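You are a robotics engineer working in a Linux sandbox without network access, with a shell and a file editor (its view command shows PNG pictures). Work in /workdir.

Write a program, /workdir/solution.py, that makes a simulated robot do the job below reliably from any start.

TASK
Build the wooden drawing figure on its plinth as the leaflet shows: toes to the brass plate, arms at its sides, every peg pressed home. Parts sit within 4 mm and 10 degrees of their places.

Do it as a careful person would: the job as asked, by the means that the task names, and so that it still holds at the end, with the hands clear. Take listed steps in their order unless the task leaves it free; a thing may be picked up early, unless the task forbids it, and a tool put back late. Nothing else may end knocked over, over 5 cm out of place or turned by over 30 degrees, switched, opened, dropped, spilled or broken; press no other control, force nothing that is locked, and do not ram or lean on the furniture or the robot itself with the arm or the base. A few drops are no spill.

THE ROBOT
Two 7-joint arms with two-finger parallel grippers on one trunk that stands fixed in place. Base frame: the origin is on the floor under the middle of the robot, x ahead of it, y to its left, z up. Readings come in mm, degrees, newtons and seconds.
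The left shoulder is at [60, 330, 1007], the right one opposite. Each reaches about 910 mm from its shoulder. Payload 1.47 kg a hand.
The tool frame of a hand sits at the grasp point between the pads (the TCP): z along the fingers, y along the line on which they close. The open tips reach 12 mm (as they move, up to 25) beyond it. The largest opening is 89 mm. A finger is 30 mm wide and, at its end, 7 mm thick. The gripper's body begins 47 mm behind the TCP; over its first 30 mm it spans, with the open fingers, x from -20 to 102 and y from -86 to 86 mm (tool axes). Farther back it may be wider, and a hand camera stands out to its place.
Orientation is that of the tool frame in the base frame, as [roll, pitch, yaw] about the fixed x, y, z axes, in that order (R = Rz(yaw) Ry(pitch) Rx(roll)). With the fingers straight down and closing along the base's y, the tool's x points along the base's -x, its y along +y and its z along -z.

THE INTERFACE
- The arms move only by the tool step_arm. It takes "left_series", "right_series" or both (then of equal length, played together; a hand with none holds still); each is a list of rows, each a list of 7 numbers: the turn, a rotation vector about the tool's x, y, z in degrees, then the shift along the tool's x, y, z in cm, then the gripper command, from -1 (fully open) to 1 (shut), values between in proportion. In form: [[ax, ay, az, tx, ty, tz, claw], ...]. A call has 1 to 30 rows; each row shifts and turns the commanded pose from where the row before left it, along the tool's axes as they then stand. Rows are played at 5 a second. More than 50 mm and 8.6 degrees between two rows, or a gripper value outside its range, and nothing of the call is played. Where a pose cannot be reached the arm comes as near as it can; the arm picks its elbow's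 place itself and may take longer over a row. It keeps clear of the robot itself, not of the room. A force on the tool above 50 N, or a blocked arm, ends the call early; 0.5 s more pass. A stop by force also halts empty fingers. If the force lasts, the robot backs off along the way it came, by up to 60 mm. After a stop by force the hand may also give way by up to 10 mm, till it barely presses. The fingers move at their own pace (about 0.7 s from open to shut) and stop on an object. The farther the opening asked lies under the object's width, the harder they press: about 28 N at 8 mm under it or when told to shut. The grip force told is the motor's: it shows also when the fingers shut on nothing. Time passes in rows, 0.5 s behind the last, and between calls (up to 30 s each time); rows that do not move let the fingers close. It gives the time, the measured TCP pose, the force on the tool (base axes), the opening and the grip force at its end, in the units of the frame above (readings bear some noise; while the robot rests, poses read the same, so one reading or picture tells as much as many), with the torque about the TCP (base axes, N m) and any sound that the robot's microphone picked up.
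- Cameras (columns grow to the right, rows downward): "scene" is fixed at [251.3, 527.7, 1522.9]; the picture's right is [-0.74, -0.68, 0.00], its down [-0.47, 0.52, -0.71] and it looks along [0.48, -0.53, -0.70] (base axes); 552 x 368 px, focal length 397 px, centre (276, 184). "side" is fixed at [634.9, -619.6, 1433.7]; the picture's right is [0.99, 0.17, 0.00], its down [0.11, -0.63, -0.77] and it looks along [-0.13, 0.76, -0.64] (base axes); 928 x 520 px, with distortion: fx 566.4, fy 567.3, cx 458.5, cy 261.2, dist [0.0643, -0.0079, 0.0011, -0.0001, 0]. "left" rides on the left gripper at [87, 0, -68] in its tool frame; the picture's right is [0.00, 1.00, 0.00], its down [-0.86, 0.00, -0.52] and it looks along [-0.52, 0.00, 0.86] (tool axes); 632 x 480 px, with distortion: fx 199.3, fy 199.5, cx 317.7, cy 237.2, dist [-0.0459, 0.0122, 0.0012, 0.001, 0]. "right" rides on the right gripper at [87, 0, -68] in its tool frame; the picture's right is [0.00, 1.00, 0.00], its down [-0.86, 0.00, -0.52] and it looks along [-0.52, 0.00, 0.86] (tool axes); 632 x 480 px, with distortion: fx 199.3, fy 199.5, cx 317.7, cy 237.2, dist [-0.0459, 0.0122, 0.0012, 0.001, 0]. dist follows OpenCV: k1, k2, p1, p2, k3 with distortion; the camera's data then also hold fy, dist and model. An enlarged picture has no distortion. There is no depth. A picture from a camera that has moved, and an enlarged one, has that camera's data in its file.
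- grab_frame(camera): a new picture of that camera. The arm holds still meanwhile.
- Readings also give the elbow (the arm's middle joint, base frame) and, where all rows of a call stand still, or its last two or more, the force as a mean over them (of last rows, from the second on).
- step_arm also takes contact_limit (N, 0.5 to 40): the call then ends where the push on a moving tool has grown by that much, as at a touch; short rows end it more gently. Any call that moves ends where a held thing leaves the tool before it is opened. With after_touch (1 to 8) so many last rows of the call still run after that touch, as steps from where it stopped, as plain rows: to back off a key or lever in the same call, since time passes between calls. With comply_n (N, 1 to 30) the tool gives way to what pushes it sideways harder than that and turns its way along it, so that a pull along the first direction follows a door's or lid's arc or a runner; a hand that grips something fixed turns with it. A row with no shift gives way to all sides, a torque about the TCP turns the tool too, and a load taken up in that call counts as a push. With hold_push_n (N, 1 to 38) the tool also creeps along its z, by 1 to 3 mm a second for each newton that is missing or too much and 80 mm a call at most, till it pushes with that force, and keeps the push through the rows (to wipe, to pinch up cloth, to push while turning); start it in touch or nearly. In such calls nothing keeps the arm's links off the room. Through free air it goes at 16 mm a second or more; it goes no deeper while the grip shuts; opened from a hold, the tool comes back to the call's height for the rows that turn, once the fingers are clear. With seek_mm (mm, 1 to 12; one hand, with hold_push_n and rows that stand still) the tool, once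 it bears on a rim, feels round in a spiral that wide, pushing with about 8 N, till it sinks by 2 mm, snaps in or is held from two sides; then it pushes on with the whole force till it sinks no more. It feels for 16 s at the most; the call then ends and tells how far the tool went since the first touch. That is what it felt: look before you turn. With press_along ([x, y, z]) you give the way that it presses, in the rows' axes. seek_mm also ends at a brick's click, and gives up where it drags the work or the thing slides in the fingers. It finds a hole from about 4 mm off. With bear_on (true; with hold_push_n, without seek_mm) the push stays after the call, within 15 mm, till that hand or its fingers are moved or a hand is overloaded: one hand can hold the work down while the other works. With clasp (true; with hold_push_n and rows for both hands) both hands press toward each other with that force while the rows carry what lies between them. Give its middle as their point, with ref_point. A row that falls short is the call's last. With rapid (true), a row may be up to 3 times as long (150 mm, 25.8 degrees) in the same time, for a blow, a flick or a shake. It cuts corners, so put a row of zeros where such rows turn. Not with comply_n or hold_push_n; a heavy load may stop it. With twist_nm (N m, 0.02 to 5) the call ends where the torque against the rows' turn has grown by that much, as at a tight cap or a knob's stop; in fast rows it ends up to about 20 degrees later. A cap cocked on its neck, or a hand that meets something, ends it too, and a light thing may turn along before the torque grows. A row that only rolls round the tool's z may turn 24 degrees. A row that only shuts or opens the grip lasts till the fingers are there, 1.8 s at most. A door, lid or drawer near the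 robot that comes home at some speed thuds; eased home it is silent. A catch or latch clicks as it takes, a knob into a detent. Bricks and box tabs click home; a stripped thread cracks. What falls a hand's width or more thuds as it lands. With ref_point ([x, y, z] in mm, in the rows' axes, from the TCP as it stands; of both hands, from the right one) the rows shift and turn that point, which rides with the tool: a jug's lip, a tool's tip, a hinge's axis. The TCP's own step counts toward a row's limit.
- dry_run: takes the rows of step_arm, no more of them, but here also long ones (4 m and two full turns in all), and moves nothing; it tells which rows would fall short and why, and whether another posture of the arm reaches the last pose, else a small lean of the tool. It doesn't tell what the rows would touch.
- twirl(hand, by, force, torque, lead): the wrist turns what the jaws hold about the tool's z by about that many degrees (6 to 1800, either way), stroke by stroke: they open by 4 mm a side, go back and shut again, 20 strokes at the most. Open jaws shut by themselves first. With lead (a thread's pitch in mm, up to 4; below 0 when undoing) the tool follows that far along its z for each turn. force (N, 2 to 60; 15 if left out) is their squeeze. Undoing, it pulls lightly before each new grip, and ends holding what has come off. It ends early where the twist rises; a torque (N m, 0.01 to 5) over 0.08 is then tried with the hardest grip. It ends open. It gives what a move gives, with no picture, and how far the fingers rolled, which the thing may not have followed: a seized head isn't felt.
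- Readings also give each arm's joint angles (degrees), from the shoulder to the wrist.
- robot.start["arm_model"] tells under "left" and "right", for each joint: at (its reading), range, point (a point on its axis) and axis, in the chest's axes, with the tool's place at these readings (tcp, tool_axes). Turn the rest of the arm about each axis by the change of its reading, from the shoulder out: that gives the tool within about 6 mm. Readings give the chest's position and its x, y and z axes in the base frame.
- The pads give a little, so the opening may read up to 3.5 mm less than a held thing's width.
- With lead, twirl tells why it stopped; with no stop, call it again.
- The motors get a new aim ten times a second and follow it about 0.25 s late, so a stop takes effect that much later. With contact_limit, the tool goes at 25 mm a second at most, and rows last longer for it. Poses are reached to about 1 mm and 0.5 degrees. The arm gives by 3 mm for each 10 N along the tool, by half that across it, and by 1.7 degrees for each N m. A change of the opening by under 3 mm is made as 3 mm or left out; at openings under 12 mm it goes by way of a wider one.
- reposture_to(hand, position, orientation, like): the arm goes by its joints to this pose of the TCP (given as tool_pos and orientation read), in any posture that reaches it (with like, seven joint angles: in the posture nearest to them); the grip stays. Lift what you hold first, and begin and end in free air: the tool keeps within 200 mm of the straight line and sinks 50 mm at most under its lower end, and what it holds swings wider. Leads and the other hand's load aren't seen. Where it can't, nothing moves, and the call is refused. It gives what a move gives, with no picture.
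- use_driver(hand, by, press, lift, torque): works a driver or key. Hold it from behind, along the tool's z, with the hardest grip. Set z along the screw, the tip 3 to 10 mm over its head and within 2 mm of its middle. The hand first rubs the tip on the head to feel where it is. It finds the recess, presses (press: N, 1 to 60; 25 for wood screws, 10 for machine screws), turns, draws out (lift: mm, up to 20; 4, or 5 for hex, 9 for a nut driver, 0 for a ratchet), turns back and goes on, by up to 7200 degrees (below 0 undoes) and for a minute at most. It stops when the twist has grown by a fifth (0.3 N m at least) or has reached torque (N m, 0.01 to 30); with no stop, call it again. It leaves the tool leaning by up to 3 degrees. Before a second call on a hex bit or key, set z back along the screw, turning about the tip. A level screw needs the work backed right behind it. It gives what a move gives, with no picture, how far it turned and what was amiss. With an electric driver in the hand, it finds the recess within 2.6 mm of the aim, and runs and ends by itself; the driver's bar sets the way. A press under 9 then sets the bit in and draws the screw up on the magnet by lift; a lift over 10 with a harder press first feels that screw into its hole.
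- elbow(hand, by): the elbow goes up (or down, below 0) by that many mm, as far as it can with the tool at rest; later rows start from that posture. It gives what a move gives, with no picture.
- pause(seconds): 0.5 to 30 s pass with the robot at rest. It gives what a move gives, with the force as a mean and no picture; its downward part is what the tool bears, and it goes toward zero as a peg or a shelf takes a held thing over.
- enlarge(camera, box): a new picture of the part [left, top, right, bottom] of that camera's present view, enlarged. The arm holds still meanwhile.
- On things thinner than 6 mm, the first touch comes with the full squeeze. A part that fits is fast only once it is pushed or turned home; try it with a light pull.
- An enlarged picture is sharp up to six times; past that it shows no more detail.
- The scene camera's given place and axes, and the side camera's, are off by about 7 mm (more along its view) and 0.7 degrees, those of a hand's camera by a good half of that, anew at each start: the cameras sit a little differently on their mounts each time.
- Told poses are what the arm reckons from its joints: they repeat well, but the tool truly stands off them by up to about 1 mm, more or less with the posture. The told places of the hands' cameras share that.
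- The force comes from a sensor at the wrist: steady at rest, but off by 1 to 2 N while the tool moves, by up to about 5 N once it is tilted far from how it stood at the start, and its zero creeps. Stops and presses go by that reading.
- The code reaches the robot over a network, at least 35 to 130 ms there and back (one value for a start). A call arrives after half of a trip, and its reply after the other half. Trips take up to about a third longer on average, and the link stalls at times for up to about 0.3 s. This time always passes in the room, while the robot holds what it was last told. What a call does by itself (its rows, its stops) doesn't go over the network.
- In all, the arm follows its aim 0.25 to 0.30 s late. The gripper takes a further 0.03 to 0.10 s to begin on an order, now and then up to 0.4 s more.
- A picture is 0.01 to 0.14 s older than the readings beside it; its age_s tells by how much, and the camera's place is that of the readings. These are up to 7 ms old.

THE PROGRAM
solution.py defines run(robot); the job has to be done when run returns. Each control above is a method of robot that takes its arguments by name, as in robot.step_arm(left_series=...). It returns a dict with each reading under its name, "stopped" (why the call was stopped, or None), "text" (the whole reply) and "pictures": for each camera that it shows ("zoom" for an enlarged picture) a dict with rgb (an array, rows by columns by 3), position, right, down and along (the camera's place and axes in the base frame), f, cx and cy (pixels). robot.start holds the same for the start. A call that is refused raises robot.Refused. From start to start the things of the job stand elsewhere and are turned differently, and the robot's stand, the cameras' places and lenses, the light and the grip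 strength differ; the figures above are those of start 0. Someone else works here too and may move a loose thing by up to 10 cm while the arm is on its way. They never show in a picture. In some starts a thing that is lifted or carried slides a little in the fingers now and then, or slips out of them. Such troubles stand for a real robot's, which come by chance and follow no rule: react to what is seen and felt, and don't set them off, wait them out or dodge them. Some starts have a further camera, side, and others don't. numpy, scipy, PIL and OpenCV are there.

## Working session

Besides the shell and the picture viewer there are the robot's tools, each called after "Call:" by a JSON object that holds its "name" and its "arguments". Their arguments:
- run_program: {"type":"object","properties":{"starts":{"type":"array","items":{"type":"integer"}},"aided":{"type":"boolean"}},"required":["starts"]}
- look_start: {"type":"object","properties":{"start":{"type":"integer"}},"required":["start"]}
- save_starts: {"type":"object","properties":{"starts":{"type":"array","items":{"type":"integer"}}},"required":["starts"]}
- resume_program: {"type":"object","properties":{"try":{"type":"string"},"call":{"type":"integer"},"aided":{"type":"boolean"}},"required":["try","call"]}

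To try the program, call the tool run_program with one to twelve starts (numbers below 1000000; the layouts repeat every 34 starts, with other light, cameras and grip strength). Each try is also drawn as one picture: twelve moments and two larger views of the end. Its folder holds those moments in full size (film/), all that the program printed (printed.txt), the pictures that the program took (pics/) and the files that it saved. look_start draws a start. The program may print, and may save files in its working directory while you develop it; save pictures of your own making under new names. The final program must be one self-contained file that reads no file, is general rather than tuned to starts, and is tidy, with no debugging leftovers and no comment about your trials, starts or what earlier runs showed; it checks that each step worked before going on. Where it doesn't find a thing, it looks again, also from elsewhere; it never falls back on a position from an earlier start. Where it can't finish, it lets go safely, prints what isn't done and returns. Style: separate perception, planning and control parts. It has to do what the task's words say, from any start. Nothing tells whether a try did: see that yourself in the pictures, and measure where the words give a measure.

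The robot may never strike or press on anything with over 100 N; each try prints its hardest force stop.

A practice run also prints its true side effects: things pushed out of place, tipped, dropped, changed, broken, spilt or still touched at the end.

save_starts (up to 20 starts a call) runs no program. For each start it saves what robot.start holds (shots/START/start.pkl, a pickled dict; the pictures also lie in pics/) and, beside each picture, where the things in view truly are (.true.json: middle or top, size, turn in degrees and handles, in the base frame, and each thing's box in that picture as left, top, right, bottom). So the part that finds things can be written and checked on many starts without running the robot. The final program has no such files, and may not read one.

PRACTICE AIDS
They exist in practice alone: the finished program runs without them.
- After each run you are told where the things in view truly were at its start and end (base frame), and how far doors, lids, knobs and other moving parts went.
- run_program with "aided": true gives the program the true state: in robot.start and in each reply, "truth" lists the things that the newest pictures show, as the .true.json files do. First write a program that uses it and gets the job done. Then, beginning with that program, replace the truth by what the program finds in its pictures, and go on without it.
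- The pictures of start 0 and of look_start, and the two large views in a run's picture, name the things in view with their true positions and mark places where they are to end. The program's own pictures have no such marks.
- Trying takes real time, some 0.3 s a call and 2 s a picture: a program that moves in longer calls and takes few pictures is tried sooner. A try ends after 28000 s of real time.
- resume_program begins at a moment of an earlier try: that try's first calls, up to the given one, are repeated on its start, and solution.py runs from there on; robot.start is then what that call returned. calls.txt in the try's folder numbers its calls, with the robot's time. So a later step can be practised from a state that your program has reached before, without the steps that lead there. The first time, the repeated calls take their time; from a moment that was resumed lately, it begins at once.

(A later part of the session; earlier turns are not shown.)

```bash
cd /workdir; wc -l src/*.py; cat dev/mk.sh; cat src/00_head.py src/10_shapes.py src/20_kit.py
```

```text
    95 src/00_head.py
   132 src/10_shapes.py
   100 src/20_kit.py
   174 src/30_robot.py
   104 src/40_view.py
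   168 src/42_fit.py
   198 src/44_search.py
   214 src/46_scene.py
   147 src/60_space.py
   399 src/70_grips.py
   154 src/80_hand.py
   123 src/85_rig.py
   390 src/90_job.py
  2398 total
#!/bin/bash
cd /workdir; cat src/*.py dev/dbg.py $1 > solution.py; python3 -c "import ast;ast.parse(open('solution.py').read())" && python3 -m pyflakes solution.py 2>/dev/null | head
"""Builds the wooden drawing figure on its plinth.

The file has four parts:
  models      shapes of the kit, of the grippers and of the arms
  perception  finds and measures things by matching their outlines in the hand cameras' pictures
  planning    chooses grips, arm postures, viewpoints and free paths
  control     moves the arms, presses the pegs home and runs the job step by step

Lengths are in mm, angles in degrees, forces in N. A pose is a 4 x 4 matrix in the base frame.
"""
import functools
import itertools
from dataclasses import dataclass, field

import cv2
import numpy as np
from scipy.spatial import ConvexHull
from scipy.spatial.transform import Rotation

X, Y, Z = np.eye(3)
SIDES = ("left", "right")
TABLE = 740.0
DOWN = np.diag([1.0, -1, -1])  # the tool with its fingers down and its camera away from the robot


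def unit(v):
    return v / (np.linalg.norm(v, axis=-1, keepdims=True) + 1e-12)


def pose(rotation=None, position=None):
    result = np.eye(4)
    if rotation is not None:
        result[:3, :3] = rotation
    if position is not None:
        result[:3, 3] = position
    return result


def from_rotvec(vector):
    return cv2.Rodrigues(np.asarray(vector, float))[0]


def to_rotvec(rotation):
    return Rotation.from_matrix(rotation).as_rotvec()


def turn(axis, degrees):
    return from_rotvec(unit(np.asarray(axis, float)) * np.radians(degrees))


def turn_onto(a, b):
    """The smallest rotation that takes direction a to direction b."""
    axis = np.cross(a, b)
    if np.linalg.norm(axis) < 1e-9:
        axis = np.cross(a, X if abs(a[0]) < 0.9 else Y)
    return turn(axis, angle_between(a, b))


def angle_between(a, b):
    return np.degrees(np.arccos(np.clip(np.sum(unit(a) * unit(b), axis=-1), -1, 1)))


def bearing(degrees, elevation=0.0):
    a, e = np.radians(degrees), np.radians(elevation)
    return np.array([np.cos(a) * np.cos(e), np.sin(a) * np.cos(e), np.sin(e)])


def heading(frame):
    return np.degrees(np.arctan2(frame[1, 0], frame[0, 0]))


def lean(frame):
    return angle_between(frame[:3, 2], Z)


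def place(frame, points):
    return np.asarray(points, float) @ frame[:3, :3].T + frame[:3, 3]


def inverse(frame):
    return pose(frame[:3, :3].T, -frame[:3, :3].T @ frame[:3, 3])


def shifted(frame, shift):
    return pose(frame[:3, :3], frame[:3, 3] + shift)


def apart(a, b):
    """Distance and angle between two poses."""
    return np.linalg.norm(a[:3, 3] - b[:3, 3]), np.degrees(np.linalg.norm(to_rotvec(a[:3, :3].T @ b[:3, :3])))


def other(side):
    return SIDES[1 - SIDES.index(side)]


# ======================================================================================================================
# MODELS
# ======================================================================================================================

PEG = 8.0  # the length of the pegs


class Hull:
    """A convex solid, for lines of sight and for collisions."""

    def __init__(self, corners):
        corners = np.asarray(corners, float)
        hull = ConvexHull(corners)
        self.corners = corners[hull.vertices]
        self.triangles = corners[hull.simplices]
        self.planes = hull.equations[np.unique(np.round(hull.equations, 4), axis=0, return_index=True)[1]]
        self.middle = (corners.min(0) + corners.max(0)) / 2
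        self.radius = np.linalg.norm(corners - self.middle, axis=1).max()

    @classmethod
    def box(cls, xs, ys, zs):
        return cls(list(itertools.product(xs, ys, zs)))

    def span(self, origins, directions, margin=0.0):
        """Where rays enter and leave the solid; they miss it where the entry lies beyond the exit."""
        room = margin - (origins @ self.planes[:, :3].T + self.planes[:, 3])
        rate = directions @ self.planes[:, :3].T
        rate = np.where(np.abs(rate) < 1e-9, 1e-9, rate)
        reach = room / rate
        return np.where(rate < 0, reach, -np.inf).max(-1), np.where(rate > 0, reach, np.inf).min(-1)

    def depth(self, points):
        """How far points lie inside the solid; negative outside."""
        return -(points @ self.planes[:, :3].T + self.planes[:, 3]).max(-1)

    def skin(self, spacing):
        """Points that cover the surface."""
        points = [self.corners]
        for a, b, c in self.triangles:
            count = int(max(np.linalg.norm(b - a), np.linalg.norm(c - a), np.linalg.norm(c - b)) / spacing * 2) + 1
            u, v = np.nonzero(np.add.outer(np.arange(count + 1), np.arange(count + 1)) <= count)
            points.append(a + np.outer(u / count, b - a) + np.outer(v / count, c - a))
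        points = np.concatenate(points)
        return points[np.sort(np.unique(np.round(points / spacing), axis=0, return_index=True)[1])]


def oval(a=1.0, b=1.0, count=32):
    angles = np.arange(count) * 2 * np.pi / count
    return np.stack([a * np.cos(angles), b * np.sin(angles)], 1)


def rectangle(half_x, half_y):
    return np.array([[half_x, -half_y], [half_x, half_y], [-half_x, half_y], [-half_x, -half_y]], float)


class Piece:
    """A convex piece of a thing, given by its outlines at several levels (z, outline)."""

    def __init__(self, levels, at=(0, 0), ends=(True, True)):
        self.rings = np.array([np.c_[ring + at, np.full(len(ring), z)] for z, ring in levels])
        self.ends = ends  # whether its bottom and its top show as edges
        self.hull = Hull(self.rings[:, ::2 if self.rings.shape[1] > 16 else 1].reshape(-1, 3))

    def edges(self):
        """Each edge as its two ends and the normals of the two faces that meet there."""
        here, after = self.rings, np.roll(self.rings, -1, axis=1)
        faces = unit(np.cross(after[:-1] - here[:-1] + after[1:] - here[1:], here[1:] - here[:-1]))
        flat = np.zeros_like(faces[:1]) + Z
        bands = np.concatenate([-flat, faces, flat])
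        level = np.stack([here, after, bands[:-1], bands[1:]], 2)[0 if self.ends[0] else 1:None if self.ends[1] else -1]
        upright = np.stack([here[:-1], here[1:], np.roll(faces, 1, axis=1), faces], 2)
        return np.concatenate([level.reshape(-1, 4, 3), upright.reshape(-1, 4, 3)])


def turned(levels, at=(0, 0), ends=(True, True)):
    """A round piece from levels (z, radius), or an oval one from levels (z, half width, half depth)."""
    return Piece([(z, oval(radii[0], radii[-1])) for z, *radii in levels], at, ends)


def block(half_x, half_y, bottom, top, at=(0, 0)):
    return Piece([(z, rectangle(half_x, half_y)) for z in (bottom, top)], at)


def rounded(ring, bottom, top, radius):
    """A slab with rounded edges."""
    middle = ring.mean(0)
    half = np.abs(ring - middle).max(0)
    rise, inset = radius * np.array([0, 0.42, 1.3]), radius * np.array([1, 0.27, 0])
    levels = zip(np.r_[bottom + rise, top - rise[::-1]], np.r_[inset, inset[::-1]])
    return Piece([(z, middle + (ring - middle) * (1 - less / half)) for z, less in levels])


class Shape:
    """A kind of thing: convex pieces, and outlines marked on its upward faces (holes, the brass plate)."""

    def __init__(self, name, pieces, marks=(), spacing=1.2, symmetry=1):
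        self.name = name
        self.pieces = pieces
        self.hulls = [piece.hull for piece in pieces]
        self.symmetry = symmetry  # the number of like positions about its z; 0 for a round thing
        self.corners = np.concatenate([hull.corners for hull in self.hulls])
        self.middle = (self.corners.min(0) + self.corners.max(0)) / 2
        self.radius = np.linalg.norm(self.corners - self.middle, axis=1).max()
        self.height = self.corners[:, 2].max()
        self.girth = 1.1 * np.ptp(self.corners, axis=0).min()
        self.pegs = [hull.middle * [1, 1, 0] for hull in self.hulls if hull.corners[:, 2].min() == -PEG]
        edges, owners = [piece.edges() for piece in pieces], list(range(len(pieces)))
        for outline, at, z in marks:
            ring = np.c_[outline + at, np.full(len(outline), z)]
            up = np.zeros_like(ring) + Z
            edges.append(np.stack([ring, np.roll(ring, -1, axis=0), up, up], 1))
            owners.append(np.argmax([hull.depth(ring).mean() for hull in self.hulls]))
        self._sample(np.concatenate(edges), np.repeat(owners, list(map(len, edges))), spacing)

    def _sample(self, edges, owners, spacing):
        lengths = np.linalg.norm(edges[:, 1] - edges[:, 0], axis=1)
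        counts = np.ceil(lengths / spacing).astype(int)
        index = np.repeat(np.arange(len(edges)), counts)
        share = np.concatenate([(np.arange(count) + 0.5) / count for count in counts])[:, None]
        start, end, self.face_a, self.face_b = edges[index].transpose(1, 0, 2)
        self.owners = owners[index]
        self.points = start + share * (end - start)
        self.tangents = unit(end - start)
        self.lengths = (lengths / counts)[index]
        self.marked = (self.face_a == self.face_b).all(1) & (self.face_a[:, 2] == 1)
        self.creased = (angle_between(self.face_a, self.face_b) > 40) | self.marked

    def skin(self):
        return np.concatenate([hull.skin(2.5) for hull in self.hulls])



# The parts have their origin where the peg leaves the wood, and z upward as they stand in the figure.
def peg(at=(0, 0)):
    return turned([(-PEG, 1.8), (1.15 - PEG, 3.0), (0, 3.0)], at, (True, False))


def hole(z, at=(0, 0), chamfer=0.9):
    return oval(3.15, 3.15, 16), at, z - chamfer


def sphere(radius, middle, bottom=None, top=None):
    limits = [np.arcsin((z - middle) / radius) if z is not None else end for z, end in ((bottom, -1.45), (top, 1.45))]
    return [(middle + radius * np.sin(a), radius * np.cos(a)) for a in np.linspace(*limits, 9)]


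def limb(name, levels, ball_radius, ball_middle, height):
    return Shape(name, [turned(levels, ends=(True, False)),
                        turned(sphere(ball_radius, ball_middle, levels[-1][0], height), ends=(False, True)), peg()],
                 [hole(height)], symmetry=0)


def flattened(levels, ratio):
    return turned([(z, radius, radius * ratio) for z, radius in levels])


TOE = np.array([(4.6, -30.4), (6.6, -27.7), (9.0, -16.8), (7.4, -4.5)])
FOOT = Shape("foot", [
    turned([(0, 7.2), (2, 8.6), (9, 8.15), (11.1, 6.2)], ends=(True, False)),
    turned(sphere(8.05, 16.9, 11.1, 22), ends=(False, True)),
    rounded(np.concatenate([TOE, TOE[::-1] * [-1, 1]]), 0.4, 8.65, 0.8), peg()], [hole(22)])
SHIN = limb("shin", [(0, 5.3), (1.3, 6.3), (36.9, 9.8), (47, 9.1), (50.5, 6.9)], 9.55, 56.9, 64)
THIGH = limb("thigh", [(0, 7.05), (2.3, 9.3), (39.2, 13.1), (48, 12.3), (50.6, 8.9)], 11.55, 58, 66)
PELVIS = Shape("pelvis", [flattened([(0, 23), (2.9, 27.8), (14, 27.3), (30.3, 21.6), (34, 18.4)], 0.635),
                          peg((16, 0)), peg((-16, 0))], [hole(34)], symmetry=2)
WAIST = Shape("waist ball", [turned(sphere(14.05, 10, 0, 20)), peg()], [hole(20)], symmetry=0)
CHEST = Shape("chest", [flattened([(0, 15.2), (3, 18.6), (42, 27.6), (51, 27.3), (54, 25.1)], 0.607)],
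              [hole(54), hole(54, (18, 0)), hole(54, (-18, 0))], symmetry=2)
NECK = Shape("neck", [turned([(0, 6.05), (2, 7.5), (12, 7.0), (15, 6.4)]), peg()], [hole(15)], symmetry=0)
HEAD = Shape("head", [turned([(0, 6), (5, 10), (10, 12), (15, 13.2), (22, 14), (28, 13), (33, 9.5), (36, 5), (37.3, 0.5)]),
                      peg()], symmetry=0)
SHOULDER = (20, 0)  # where an arm's ball and limb lie, beside its peg
ARM = Shape("arm", [
    turned(sphere(9.8, 1.2), SHOULDER),
    rounded(rectangle(11.9, 6.7) + (5.3, 0), 0, 8.3, 2.2),
    turned([(-59.7, 6.1), (-23.4, 8.2), (-6, 6.7)], SHOULDER, (False, False)),
    turned([(-108, 4.7), (-76.6, 7.0), (-59.7, 6.6)], SHOULDER, (False, False)),
    turned([(-135, 2.2, 4.2), (-121.6, 3.9, 7.7), (-108, 2.0, 4.8)], SHOULDER, (True, False)), peg()])

# The plinth, the boards and the leaflet have their origin on the table. The brass plate lies toward -y.
PLINTH_TOP, BOARD_TOP, RACK_TOP, RACK = 18.0, 17.0, 163.0, (0, 66.2)
LEG_PLACES = [(FOOT, 40, -48.5), (FOOT, -40, -48.5), (SHIN, -40, 0), (SHIN, 40, 55), (THIGH, -40, 55), (THIGH, 40, 0)]
TRUNK_PLACES = [(WAIST, -55, -58), (NECK, 0, -58), (HEAD, 55, -58), (PELVIS, -40, 0), (CHEST, 45, 0)]
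PLINTH = Shape("plinth", [rounded(rectangle(60.2, 50.2), 1, PLINTH_TOP, 1), block(61.2, 51.1, 0, 3)],
               [hole(PLINTH_TOP, (16, 0), 0.6), hole(PLINTH_TOP, (-16, 0), 0.6),
                (rectangle(22.4, 5.7), (0, -42.7), PLINTH_TOP + 0.3)], spacing=2.5)
LEG_BOARD = Shape("leg board", [block(85.1, 85.1, 0, BOARD_TOP - 0.3)], [hole(BOARD_TOP, at, 0.3) for _, *at in LEG_PLACES],
                  spacing=4)
TRUNK_BOARD = Shape("trunk board", [
    block(85.1, 85.1, 0, BOARD_TOP - 0.3), block(6.8, 7.8, BOARD_TOP, RACK_TOP - 13, RACK),
    block(26.2, 8.5, RACK_TOP - 13, RACK_TOP, RACK), block(31, 6.7, 76, 84.5, RACK)],
    [hole(BOARD_TOP, at, 0.3) for shape, *at in TRUNK_PLACES if shape is not PELVIS], spacing=4)
LEAFLET = Shape("leaflet", [Piece([(0, rectangle(210.5, 96)), (265, rectangle(210.5, 2) + (0, 55))])], spacing=8)
BASES = (PLINTH, LEG_BOARD, TRUNK_BOARD)


def seat(x, y, z, degrees=0):
    return pose(turn(Z, degrees), (x, y, z))


# Where the parts come, on the two boards.
PACKING = ([(shape, LEG_BOARD, seat(x, y, BOARD_TOP)) for shape, x, y in LEG_PLACES]
           + [(shape, TRUNK_BOARD, seat(x, y, BOARD_TOP)) for shape, x, y in TRUNK_PLACES]
           + [(ARM, TRUNK_BOARD, seat(x, RACK[1], RACK_TOP, degrees)) for x, degrees in ((18, 0), (-18, 180))])


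@dataclass(eq=False)
class Step:
    """One place of the figure."""
    name: str
    shape: Shape
    seat: np.ndarray  # the part's pose on the plinth
    bearers: tuple  # the places that it is pressed into


# In the order of the leaflet.
STEPS = [
    Step("left foot", FOOT, seat(16, 0, 18), ("plinth",)),
    Step("right foot", FOOT, seat(-16, 0, 18), ("plinth",)),
    Step("left shin", SHIN, seat(16, 0, 40), ("left foot",)),
    Step("right shin", SHIN, seat(-16, 0, 40), ("right foot",)),
    Step("left thigh", THIGH, seat(16, 0, 104), ("left shin",)),
    Step("right thigh", THIGH, seat(-16, 0, 104), ("right shin",)),
    Step("pelvis", PELVIS, seat(0, 0, 170), ("left thigh", "right thigh")),
    Step("waist ball", WAIST, seat(0, 0, 204), ("pelvis",)),
    Step("chest", CHEST, seat(0, 0, 224), ("waist ball",)),
    Step("neck", NECK, seat(0, 0, 278), ("chest",)),
    Step("left arm", ARM, seat(18, 0, 278), ("chest",)),
    Step("right arm", ARM, seat(-18, 0, 278, 180), ("chest",)),
    Step("head", HEAD, seat(0, 0, 293), ("neck",))]
```

```bash
cd /workdir; cat src/30_robot.py src/60_space.py
```

```text
FULL_OPENING = 88.8
EYE = np.array([87.0, 0.0, -68.0])  # a hand camera's place in the tool frame
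EYE_AXES = np.array([[0, 1, 0], [-0.8556, 0, -0.5176], [-0.5176, 0, 0.8556]])  # its right, down and along


def fingertip(opening):
    """How far the fingers reach beyond the TCP; they swing on parallel links."""
    return np.sqrt(55 ** 2 - (opening / 2 - 8.5) ** 2) - 29.7


def finger_plates(opening):
    """The two pads and the plates behind them, as a shape to match in a picture."""
    tip, pieces = fingertip(opening), []
    for half_x, half_y, y, start, end in ((14.65, 1, 1.1, -38, -1.45), (16, 2.45, 4.55, -20, -0.2)):
        levels = [(tip + z, rectangle(half_x - less, half_y)) for z, less in ((start, 0), (end - 2.2, 0), (end, 1.8))]
        pieces += [Piece(levels, (0, sign * (opening / 2 + y)), (False, True)) for sign in (1, -1)]
    return Shape("fingers", pieces)


class Gripper:
    """The shape of a hand at one opening, in the tool frame."""

    def __init__(self, opening):
        pad, tip = opening / 2, fingertip(opening)
        corner = [np.interp(opening, (0, 20, 40, 60, FULL_OPENING), values)
                  for values in ((53, 61, 69, 77, 86), (-39, -42, -48, -55, -67))]
        plate = [(x, y, z) for x, z in ((15.5, tip - 38), (15.5, tip - 2), (13.5, tip)) for y in (pad, pad + 7)]
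        backing = list(itertools.product([8], (pad + 7, pad + 13.5), (tip - 45, tip - 9)))
        inner = [(15, y + dy, z + dz) for y, z in ((pad + 11.5, tip - 45), (20, -75)) for dy, dz in oval(8, 8, 8)]
        outer = [(7, *point) for point in ((pad + 13.5, tip - 33), corner, (corner[0], corner[1] - 14), (35, -90))]
        self.fingers = [Hull(np.concatenate([np.array(points) * [1, sign, 1], np.array(points) * [-1, sign, 1]]))
                        for points in (plate, backing, inner, outer) for sign in (1, -1)]
        self.hulls = self.fingers + self.palm()
        self.middle, self.radius = np.array([15.0, 0, -85]), 135
        self.points = np.concatenate([hull.skin(4 if n < 4 else 7) for n, hull in enumerate(self.fingers)]
                                     + [self.palm_points()])
        self.coarse = self.points[np.unique(np.round(self.points / 22), axis=0, return_index=True)[1]]

    @staticmethod
    @functools.cache
    def palm():
        body = [(x, y, z) for xs, z in (((-20, 30), -47), ((-37, 37), -150)) for x in xs for y in (-52, 52)]
        strut = [(x + d, y, z + d) for x, z in ((36, -120), (92, -90)) for d in (-7, 7) for y in (-8, 8)]
        return [Hull(body), Hull.box((-56, -30), (-25, 25), (-121, -80)), Hull(strut + [(30, 0, -128)]),
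                Hull([(92 + dx, y, -82 + dz) for dx, dz in oval(21, 21, 8) for y in (-16, 16)]),
                Hull([(*point, z) for point in oval(42, 42, 10) for z in (-150, -200)])]

    @classmethod
    @functools.cache
    def palm_points(cls):
        return np.concatenate([hull.skin(10) for hull in cls.palm()])

    @classmethod
    def at(cls, opening):
        return cls._made(int(round(min(max(opening, 0), FULL_OPENING - 1))))

    @classmethod
    @functools.cache
    def _made(cls, opening):
        return cls(opening)


def about(axis, angles):
    """Rotations about the y (1) or z (2) axis by an array of angles in radians."""
    i, j = (axis + 1) % 3, (axis + 2) % 3
    result = np.zeros(np.shape(angles) + (3, 3))
    result[..., axis, axis] = 1
    result[..., i, i] = result[..., j, j] = np.cos(angles)
    result[..., j, i] = np.sin(angles)
    result[..., i, j] = -result[..., j, i]
    return result


class Linkage:
    """The kinematics of one arm."""

    UPPER, FORE, HAND = np.array([[52.5, 0, 293], [-77.5, 0, 342.5], [-76, 0, 246.8]])
    FLIP = np.diag([-1.0, -1, 1])
    LIMITS = np.array([(-175, 175), (-116, 118), (-175, 175), (-3, 181), (-175, 175), (-95, 178), (-175, 175)], float)
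    SOFTNESS = np.array([0.7, 0.9, 1.25, 1.15, 1.0, 1.4, 1.4]) * 1e-6  # of the joints, in radians for each N mm
    RADII = np.array([75, 80, 70, 65, 75, 65, 55, 55, 68, 52, 48, 58, 52, 30, 42, 42, 24])  # of the balls that wrap it
    HAND_BALLS = np.array([(0, 0, -175), (0, 0, -115), (0, 0, -60), EYE + (3, 0, -14), (0, 48, -45), (0, -48, -45),
                           (0, 0, 0)])

    def __init__(self, side):
        self.shoulder = np.array([60.0, 330 if side == "left" else -330, 1007])
        self.signs = np.array([-1, 1, -1, 1, -1, 1, -1] if side == "left" else [1] * 7)

    def links(self, joints):
        """The rotations after joints 3, 4, 6 and 7, and the places of elbow, wrist and TCP."""
        a = np.moveaxis(np.radians(joints) * self.signs, -1, 0)
        upper = about(2, a[0]) @ about(1, a[1]) @ about(2, a[2])
        fore = upper @ about(1, a[3])
        hand = fore @ about(2, a[4]) @ about(1, a[5])
        elbow = self.shoulder + upper @ self.UPPER
        wrist = elbow + fore @ self.FORE
        return upper, fore, hand, hand @ about(2, a[6]) @ self.FLIP, elbow, wrist, wrist + hand @ self.HAND

    def tool(self, joints):
        links = self.links(joints)
        return pose(links[3], links[6])

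    def balls(self, joints):
        """The middles of the balls that wrap the arm, for an array of postures."""
        upper, fore, hand, tool, elbow, wrist, tcp = self.links(joints)
        base = np.zeros_like(elbow) + self.shoulder
        arm = [base - 140 * Z, base, base + upper @ [0, 0, 110], base + upper @ [15, 0, 200], elbow,
               elbow + fore @ [-70, 0, 80], elbow + fore @ [-77.5, 0, 170], elbow + fore @ [-77.5, 0, 255], wrist,
               wrist + hand @ [-76, 0, 5]]
        return np.concatenate([np.stack(arm, -2), tcp[..., None, :] + self.HAND_BALLS @ np.swapaxes(tool, -1, -2)], -2)

    def postures(self, target, margin=12.0, step=3.0):
        """Joint angles that reach a tool pose: one for each step of the last joint and each branch."""
        last = np.radians(np.arange(self.LIMITS[6, 0] + margin, self.LIMITS[6, 1] - margin, step))
        hand = target[:3, :3] @ self.FLIP @ about(2, -last)
        line = target[:3, 3] - hand @ self.HAND - self.shoulder
        upper, fore, span = np.linalg.norm(self.UPPER), np.linalg.norm(self.FORE), np.linalg.norm(line, axis=1)
        cosine = (span ** 2 - upper ** 2 - fore ** 2) / (2 * upper * fore)
        bend = np.arccos(np.clip(cosine, -1, 1)) + np.arctan2(*self.UPPER[::2]) - np.arctan2(*self.FORE[::2])
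        line, local = unit(line), unit(about(1, -bend) @ self.UPPER + self.FORE)
        along = np.sum(line * hand[:, :, 1], axis=1)
        across = hand[:, :, 1] - along[:, None] * line
        share = -local[:, 2] * along / (np.linalg.norm(across, axis=1) * np.abs(local[:, 0]) + 1e-9)
        keep = np.tile(np.nonzero((np.abs(cosine) < 1) & (np.abs(share) < 1))[0], 2)
        last, hand, bend, line, local, across, share = (v[keep] for v in (last, hand, bend, line, local, across, share))
        sign = np.repeat([1, -1], len(keep) // 2)
        out = share[:, None] * unit(across) + (sign * np.sqrt(1 - share ** 2))[:, None] * np.cross(line, unit(across))
        z = local[:, 2:] * line + np.abs(local[:, :1]) * out
        x = local[:, :1] * line - np.sign(local[:, :1]) * local[:, 2:] * out
        forearm = np.stack([x, np.cross(z, x), z], -1)
        arm, wrist = forearm @ about(1, -bend), np.swapaxes(forearm, 1, 2) @ hand
        roll, pitch = np.arctan2(-wrist[:, 0, 1], wrist[:, 1, 1]), np.arctan2(-wrist[:, 2, 0], wrist[:, 2, 2])
        joints = np.concatenate([np.stack([
            np.arctan2(flip * arm[:, 1, 2], flip * arm[:, 0, 2]), flip * np.arccos(np.clip(arm[:, 2, 2], -1, 1)),
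            np.arctan2(flip * arm[:, 2, 1], -flip * arm[:, 2, 0]), bend, roll, pitch, last], 1) for flip in (1, -1)])
        joints = np.degrees(joints) * self.signs
        return joints[self.slack(joints) > margin]

    def slack(self, joints):
        """How far the joint that is nearest to one of its ends is from it."""
        return np.minimum(joints - self.LIMITS[:, 0], self.LIMITS[:, 1] - joints).min(-1)

    def jacobian(self, joints):
        *_, tool, _, _, tcp = self.links(joints + np.vstack([np.zeros(7), np.eye(7) * 0.01]))
        return np.c_[tcp[1:] - tcp[0], to_rotvec(tool[1:] @ tool[0].T)].T / np.radians(0.01)

    def follow(self, joints, target):
        """The posture that results when the tool is led straight to a pose nearby; None where it can't follow."""
        scale = np.array([1, 1, 1, 200, 200, 200])
        for _ in range(40):
            now = self.tool(joints)
            error = np.r_[target[:3, 3] - now[:3, 3], to_rotvec(target[:3, :3] @ now[:3, :3].T)] * scale
            size = np.linalg.norm(error)
            if size < 0.2:
                return joints
            jacobian = self.jacobian(joints) * scale[:, None]
            step = jacobian.T @ np.linalg.solve(jacobian @ jacobian.T + 100 * np.eye(6), error * min(1, 30 / size))
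            joints = joints + np.degrees(step)
            if self.slack(joints) < 6:
                break
        return None

    def give(self, joints, force, at):
        """The shift and the rotation vector by which the tool gives way to a force that acts at a point."""
        tool, jacobian = self.tool(joints), self.jacobian(joints)
        moment = np.cross(at - tool[:3, 3], force)
        motion = jacobian @ (self.SOFTNESS * (jacobian.T @ np.r_[force, moment]))
        lengthwise = tool[:3, 2] * (tool[:3, 2] @ force)
        return motion[:3] + 0.32 * lengthwise + 0.18 * (force - lengthwise), motion[3:] + 2.6e-5 * moment


LINKAGES = {side: Linkage(side) for side in SIDES}


# ======================================================================================================================
# PLANNING
# ======================================================================================================================

# What may stand on the table before it has been seen.
UNSEEN = [Thing(Shape("unseen", [block(300, half_y, 0, height)], spacing=100), seat(x + 300, y, TABLE))
          for x, y, half_y, height in ((400, 0, 500, 100), (520, 0, 500, 180), (780, 200, 300, 270))]


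class Relief:
    """The height of all that stands on the table, seen from above in cells of 1 mm."""

    CORNER, SIZE, COARSE = np.array([200, -700]), (850, 1400), 5

    def __init__(self, things):
        self.heights = np.full(self.SIZE, TABLE, np.float32)
        self.heights[970 - self.CORNER[0]:] = 1010  # the furniture behind the table
        self._grown = {}
        for thing in things:
            for hull in thing.shape.hulls:
                self._add(hull, thing.pose)

    def _add(self, hull, frame):
        corners = place(frame, hull.corners)[:, :2] - self.CORNER
        low = np.clip(corners.min(0).astype(int) - 1, 0, self.SIZE)
        high = np.clip(corners.max(0).astype(int) + 3, 0, self.SIZE)
        cells = np.stack(np.meshgrid(*map(np.arange, low, high), indexing="ij"), -1) + self.CORNER
        origins = place(inverse(frame), np.dstack([cells, np.zeros(cells.shape[:2])]))
        bottom, top = hull.span(origins, frame[2, :3], 0.2)
        window = self.heights[low[0]:high[0], low[1]:high[1]]
        np.maximum(window, np.where(top > bottom, top, 0), out=window, casting="unsafe")

    def headroom(self, points, margin):
        """How high each point is over all that lies within a margin beside it."""
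        cell = 1 if margin < 10 else self.COARSE
        if margin not in self._grown:
            pooled = cv2.dilate(self.heights, np.ones((cell, cell), np.uint8))[::cell, ::cell]
            offsets = np.arange(-int(margin / cell), int(margin / cell) + 1) * cell
            self._grown[margin] = cv2.dilate(pooled, (np.hypot(*np.meshgrid(offsets, offsets)) <= margin).astype(np.uint8))
        heights = self._grown[margin]
        rows, columns = (np.clip((points[..., n] - self.CORNER[n]) / cell + 0.5, 0, heights.shape[n] - 1).astype(np.int32)
                         for n in (0, 1))
        return points[..., 2] - heights[rows, columns]


def awkwardness(side, joints):
    """A cost for postures: low for a high elbow and for joints that are far from their ends."""
    linkage = LINKAGES[side]
    elbow = linkage.links(joints)[4]
    return ((1300 - elbow[..., 2]) / 120 + (joints[..., 0] / 110) ** 2 + (joints[..., 2] / 90) ** 2
            + 0.4 * (joints[..., 4] / 90) ** 2 + (np.maximum(0, 40 - linkage.slack(joints)) / 14) ** 2
            + (np.maximum(0, 58 - joints[..., 3]) / 12) ** 2 + (np.maximum(0, joints[..., 5] - 110) / 12) ** 2)


class Space:
    """Where one arm is free to be, given the things on the table, the other arm and what the hand carries."""

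    BERTH = 22  # kept around the hand on its way through the air
    GAP = 25  # kept to the other arm
    POST = np.array([30.0, 0.0])

    def __init__(self, side, relief, other_joints=None, opening=FULL_OPENING, load=None):
        self.side, self.linkage, self.relief = side, LINKAGES[side], relief
        self.other_balls = None if other_joints is None else LINKAGES[other(side)].balls(other_joints)
        self.hand = np.concatenate([Gripper.at(opening).coarse] + ([] if load is None else [load]))
        self.gap = self.GAP

    def arm_clear(self, joints):
        """Whether the links keep off the room, the other arm and each other."""
        balls, radii = self.linkage.balls(joints), Linkage.RADII
        links, sizes = balls[..., 3:10, :], radii[3:10]
        clear = ((self.relief.headroom(links, 60) > sizes + 8) & (self.relief.headroom(links, 85) > sizes / 2)).all(-1)
        clear &= (np.linalg.norm(balls[..., 2:, :2] - self.POST, axis=-1) > radii[2:] + 70).all(-1)
        clear &= (gaps(balls[..., 8:, :], radii[8:], balls[..., :4, :], radii[:4]) > 0).all((-1, -2))
        clear &= (gaps(balls[..., 11:, :], radii[11:], balls[..., 4:7, :], radii[4:7]) > 0).all((-1, -2))
        if self.other_balls is not None:
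            clear &= (gaps(balls, radii, self.other_balls, radii) > self.gap).all((-1, -2))
        return clear

    def rise_needed(self, tool):
        """How far the hand has to go up from a pose to be in free air."""
        return max(0.0, self.BERTH + 3 - self.relief.headroom(place(tool, self.hand), self.BERTH + 5).min())

    def clear(self, joints):
        *_, tool, _, _, tcp = self.linkage.links(joints)
        points = tcp[..., None, :] + self.hand @ np.swapaxes(tool, -1, -2)
        return self.arm_clear(joints) & (self.relief.headroom(points, self.BERTH).min(-1) > self.BERTH - 5)

    def within_reach(self, target):
        return np.linalg.norm(place(target, -Linkage.HAND[2] * Z) - self.linkage.shoulder) < 720

    def effort(self, target):
        """The cost of the best posture for a tool pose; infinite where there is none."""
        joints = self.linkage.postures(target, step=7.0) if self.within_reach(target) else []
        return awkwardness(self.side, joints[self.arm_clear(joints)]).min(initial=np.inf) if len(joints) else np.inf

    def posture(self, target, near=None, rise=0.0):
        """The best posture for a tool pose, as it stands a given height over the pose, and its cost."""
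        joints = self.linkage.postures(target)
        joints = joints[self.arm_clear(joints)]
        costs = awkwardness(self.side, joints)
        if near is not None:
            costs = costs + (((joints - near) / [90, 90, 90, 120, 150, 150, 200]) ** 2).sum(-1)
        for n in np.argsort(costs)[:6:2]:
            above = self.linkage.follow(joints[n], shifted(target, rise * Z)) if rise else joints[n]
            if above is not None and self.arm_clear(above) and np.abs(above - joints[n]).max() < 30 + rise / 3:
                return above, costs[n]
        return None, np.inf

    def passable(self, a, b):
        count = int(np.abs((b - a) * [1, 1, 1, 1, 0.6, 0.6, 0.3]).max() / 1.5) + 2
        return self.clear(np.linspace(a, b, count + 1)[1:-1]).all()

    def route(self, start, goal, random):
        """Postures to pass through on straight lines in joint space; None where no way is found."""
        if self.passable(start, goal):
            return [goal]
        trees = [[start]], [[goal]]
        for attempt in range(600):
            grown, far = trees[attempt % 2], trees[1 - attempt % 2]
            branch = grown[random.integers(len(grown)) if attempt > 40 else 0]
            if attempt % 4 < 2:
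                shift = random.normal(0, 50, 3) + (-40, 0, 90)
                node = self.linkage.follow(branch[-1], shifted(self.linkage.tool(branch[-1]), shift))
            else:
                node = branch[-1] + (far[0][0] - branch[-1]) * random.uniform(0, 0.6) + random.normal(0, 15, 7)
            if node is None or self.linkage.slack(node) < 8 or not self.clear(node) or not self.passable(branch[-1], node):
                continue
            grown.append(branch + [node])
            for twig in (far[0], far[-1]):
                if self.passable(node, twig[-1]):
                    path = grown[-1] + twig[::-1]
                    return self._straightened(path[::-1] if attempt % 2 else path)
        return None

    def _straightened(self, path):
        result, here = [], 0
        while here < len(path) - 1:
            here = next(n for n in range(len(path) - 1, here, -1) if n == here + 1 or self.passable(path[here], path[n]))
            result.append(path[here])
        return result


def gaps(a, a_radii, b, b_radii):
    return np.linalg.norm(a[..., :, None, :] - b[..., None, :, :], axis=-1) - a_radii[:, None] - b_radii
```

```bash
cd /workdir; cat src/80_hand.py src/85_rig.py
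```

```text
# ======================================================================================================================
# CONTROL
# ======================================================================================================================

class Setback(Exception):
    """A step did not go as planned; the job looks again and tries anew."""


class Link:
    """The calls to the robot, with the newest readings and a count of the snaps heard."""

    def __init__(self, robot):
        self.robot = robot
        self.readings = dict(robot.start)
        self.snaps = 0

    def call(self, name, **arguments):
        reply = getattr(self.robot, name)(**arguments)
        self.readings.update(reply)
        self.snaps += sum(line.count("snap") for line in reply["text"].splitlines() if line.startswith("heard"))
        return reply


class Hand:
    """One arm with its gripper. Rows are relative, so the pose last commanded is kept here."""

    def __init__(self, link, side):
        self.link, self.side, self.linkage = link, side, LINKAGES[side]
        self.aim = self.tool
        self.claw = 1 - 2 * min(self.opening / FULL_OPENING, 1)
        self.shape = None  # of the part in the fingers
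        self.hold = None  # how it is held

    def _reading(self, name):
        return np.array(self.link.readings[f"{self.side}_{name}"], float)

    @property
    def tool(self):
        roll, pitch, yaw = self._reading("orientation")
        return pose(turn(Z, yaw) @ turn(Y, pitch) @ turn(X, roll), self._reading("tool_pos"))

    @property
    def eye(self):
        return place(self.tool, EYE)

    @property
    def joints(self):
        return self._reading("joint angles")

    @property
    def opening(self):
        return float(self._reading("opening"))

    @property
    def force(self):
        return self._reading("ft_force")

    @property
    def part(self):
        """The part in the fingers, where it is now."""
        return Thing(self.shape, self.tool @ inverse(self.hold.tool))

    def holds(self, width):
        return width - 5 < self.opening < width + 2.5

    def _play(self, rows, **options):
        rows = [[float(value) for value in (*row, self.claw)] for row in rows]
        return self.link.call("step_arm", **{f"{self.side}_series": rows}, **options)["stopped"]

    def rest(self, rows=1):
        self._play([np.zeros(6)] * rows)

    def grip(self, opening):
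        self.claw = float(np.clip(1 - 2 * opening / FULL_OPENING, -1, 1))
        self.rest()

    def glide(self, target, step=25.0, **options):
        """Moves the aim on a straight line, by at most so many mm a row. Gives the reason if the arm was stopped."""
        start = self.aim
        spin, shift = to_rotvec(start[:3, :3].T @ target[:3, :3]), target[:3, 3] - start[:3, 3]
        count = int(max(np.linalg.norm(shift) / step, np.degrees(np.linalg.norm(spin)) / 4)) + 1
        rows = [np.r_[np.degrees(spin), (start[:3, :3] @ from_rotvec(spin * n / count)).T @ shift / 10] / count
                for n in range(count)] + [np.zeros(6)]
        for first in range(0, len(rows), 30):
            stopped = self._play(rows[first:first + 30], **options)
            if stopped:
                self.rest(2)
                self.aim = self.tool
                return stopped
        self.aim = target
        return None

    def move(self, target, step=25.0, **options):
        """Goes straight to a pose through free air, and checks that it got there."""
        stopped = self.glide(target, step, **options)
        distance, angle = apart(self.tool, target)
        if stopped or distance > 3 or angle > 2:
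            self.aim = self.tool
            raise Setback(f"the {self.side} hand was held up: {stopped or 'out of reach'}")

    def creep(self, target, limit=4.0, step=4.0):
        """Goes slowly toward a pose, allowing for the way the arm now stands off its aim, and stops at a touch."""
        offset = np.clip(self.aim[:3, 3] - self.tool[:3, 3], -1.5, 1.5)
        return self.glide(shifted(target, offset), step, contact_limit=limit)

    def press(self, at, unloaded, limit, deepest):
        """Pushes straight down on a point, harder and harder till a snap is heard. Tells whether it came to the limit.

        The arm gives under the load, so its aim is set ahead by that much and the tool stays over the point."""
        path, snaps, lever = self.tool, self.link.snaps, at - self.tool[:3, 3]
        for _ in range(24):
            force = self.force - unloaded
            if self.link.snaps > snaps or force[2] > limit or self.tool[2, 3] < deepest:
                break
            touching = force[2] > 1.2
            path[:3, 3] = np.r_[path[:2, 3] + 0.15 * force[:2] * touching, self.tool[2, 3] - 1.6 * (not touching)]
            shift, spin = self.linkage.give(self.joints, (force[2] + 3) * touching * Z, self.tool[:3, 3] + lever)
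            if self.glide(pose(from_rotvec(-spin) @ path[:3, :3], path[:3, 3] - shift)):
                break
        path[2, 3] = self.tool[2, 3]
        self.glide(path, 4)
        return force[2] > limit

    def swing(self, joints):
        """Goes to a posture on a straight line in joint space, in stages short enough to stay on that line."""
        start = self.joints
        count = int(np.abs((joints - start) / [60, 50, 70, 60, 110, 70, 170]).max()) + 1
        for stage in np.linspace(start, joints, count + 1)[1:]:
            self._stage(stage)

    def _stage(self, joints, halvings=3):
        """A stage that the robot refuses is halved, and the last short bit is gone by the tool's pose."""
        try:
            self._reposture(joints)
        except self.link.robot.Refused:
            if not halvings:
                return self.move(self.linkage.tool(joints))
            for posture in ((self.joints + joints) / 2, joints):
                self._stage(posture, halvings - 1)

    def _reposture(self, joints):
        target = self.linkage.tool(joints)
        r = target[:3, :3]
        pitch = np.arctan2(-r[2, 0], np.hypot(r[0, 0], r[1, 0]))
        angles = np.degrees([np.arctan2(r[2, 1], r[2, 2]), pitch, np.arctan2(r[1, 0], r[0, 0])])
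        stopped = self.link.call("reposture_to", hand=self.side, position=target[:3, 3].tolist(),
                                 orientation=angles.tolist(), like=joints.tolist())["stopped"]
        self.aim = target
        if stopped or apart(self.tool, target)[0] > 5:
            self.rest(2)
            self.aim = self.tool
            raise Setback(f"the {self.side} arm was held up: {stopped}")



class Rig:
    """Both arms with their cameras: travels through free air and takes pictures."""

    # For the left camera, and mirrored for the right one: the eye, what it looks at, and which way is up.
    TOUR = np.array([((400, 70, 1060), (630, 200, 750), Z), ((670, 60, 1085), (620, 70, 750), -Y),
                     ((640, 320, 1085), (615, 260, 750), X), ((430, 420, 1060), (620, 170, 750), Z)])
    MIRRORS = {"left": np.array([1, 1, 1]), "right": np.array([1, -1, 1])}

    def __init__(self, robot):
        self.link = Link(robot)
        self.hands = {side: Hand(self.link, side) for side in SIDES}
        self.mounts = {side: Mount() for side in SIDES}
        self.lenses = {side: {key: robot.start["pictures"][side][key] for key in ("f", "cx", "cy")} for side in SIDES}
        self.relief = Relief(UNSEEN)
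        self.random = np.random.default_rng(0)

    def space(self, side, alone=False):
        hand, partner = self.hands[side], self.hands[other(side)]
        load = place(inverse(hand.hold.tool), hand.shape.skin[::12]) if hand.shape else None
        space = Space(side, self.relief, None if alone else partner.joints, hand.opening, load)
        if not alone:
            present = gaps(hand.linkage.balls(hand.joints), Linkage.RADII, space.other_balls, Linkage.RADII).min()
            space.gap = min(space.gap, present - 3)
        return space

    def withdraw(self, side):
        """Lifts a hand straight up into free air."""
        hand = self.hands[side]
        rise = self.space(side).rise_needed(hand.aim)
        if rise > 1:
            hand.move(shifted(hand.aim, rise * Z))

    def park(self, side):
        hand, parked = self.hands[side], pose(DOWN @ turn(Y, 20), self.MIRRORS[side] * (350, 380, 1100))
        if apart(hand.tool, parked)[0] > 10:
            self.travel(side, self.space(side, alone=True).posture(parked)[0], make_way=False)

    def travel(self, side, joints, make_way=True, beyond=()):
        """Goes through free air to a posture. The other arm makes way, also for the postures that are to follow."""
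        if joints is None:
            raise Setback(f"the {side} arm has no posture for its next place")
        hand = self.hands[side]
        self.withdraw(side)
        if make_way:
            space = self.space(side)
            space.gap = Space.GAP
            if not space.arm_clear(np.vstack([np.linspace(hand.joints, joints, 30)[1:], *beyond])).all():
                self.park(other(side))
        route = self.space(side).route(hand.joints, joints, self.random)
        if route is None:
            raise Setback(f"the {side} arm found no free way")
        for posture in route:
            hand.swing(posture)

    def come_over(self, side, tool, least=0.0):
        """Brings a hand into free air straight over a pose, in a posture from which it can go down to it."""
        hand, space = self.hands[side], self.space(side, alone=True)
        joints, _ = space.posture(tool, hand.joints, max(space.rise_needed(tool), least))
        below = None if joints is None else hand.linkage.follow(joints, tool)
        self.travel(side, joints, beyond=[] if below is None else [below])

    def observe(self, side, probes, covers, elevations, other_eyes=()):
        """Takes a camera to where it sees some points well. Tells whether there is such a place."""
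        space = self.space(side)
        space.gap = Space.GAP + 15
        partner = self.hands[other(side)]
        covers = covers + [Thing(Gripper.at(partner.opening), partner.tool)]
        joints = viewpoint(space, self.hands[side].joints, probes, covers, elevations, other_eyes)
        if joints is None:
            return False
        self.travel(side, joints, make_way=False)
        self.hands[side].rest()
        return True

    def sees(self, side, point):
        """Whether a point is near a camera and well within its picture."""
        right, down, along = EYE_AXES @ (place(inverse(self.hands[side].tool), point) - EYE)
        return along < 400 and abs(right) < 0.8 * along and abs(down) < 0.9 * along

    def picture(self, side, centre, span):
        """An enlarged picture that is so many mm high around a point."""
        lens = self.lenses[side]
        right, down, along = EYE_AXES @ (place(inverse(self.hands[side].tool), centre) - EYE)
        pixel = np.array([lens["cx"], lens["cy"]]) + lens["f"] * np.array([right, down]) / along
        return self._enlarged(side, pixel, 480 * along / (lens["f"] * span))

    def _enlarged(self, side, pixel, zoom):
        size = np.array([632, 480])
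        half = size / 2 / np.clip(zoom, 1.2, 6)
        pixel = np.clip(pixel, half, size - half)
        reply = self.link.call("enlarge", camera=side, box=np.r_[pixel - half, pixel + half].tolist())
        grippers = [Thing(Gripper.at(hand.opening), hand.tool) for hand in self.hands.values()]
        return View(reply["pictures"]["zoom"], self.mounts[side], grippers)

    def fingers(self, side):
        """A hand's fingers and a view of them, which shows how the camera sits, though hardly how far off."""
        hand = self.hands[side]
        hand.grip(40)
        view = self._enlarged(side, (self.lenses[side]["cx"], 300), 3)
        plates = Thing(finger_plates(hand.opening), hand.tool)
        return Tie(plates, hand.tool, (0.3, 0.3, 3, 0.1, 0.1, 0.1), axes=turn_onto(Z, 20 * Z - EYE)), view

    def tour(self, spread):
        """Views of the whole table, from places that stray from the usual ones by about a spread."""
        views = []
        for side in SIDES:
            self.park(other(side))
            for eye, target, up in self.TOUR * self.MIRRORS[side]:
                eye = eye + spread * self.random.uniform(-1, 1, 3)
                space = self.space(side)
                for drawn in (0, 0.15, 0.3, 0.45):
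                    tool = camera_pose(eye + drawn * (space.linkage.shoulder - eye) * (1, 1, 0), target, up)
                    rise = space.rise_needed(tool)
                    tool = camera_pose(place(tool, EYE) + 1.3 * rise * Z, target, up)
                    joints = None if space.rise_needed(tool) else space.posture(tool, self.hands[side].joints)[0]
                    if joints is not None:
                        self.travel(side, joints)
                        self.hands[side].rest()
                        views.append(self._enlarged(side, (self.lenses[side]["cx"], 172), 1.9))
                        break
        return views
```

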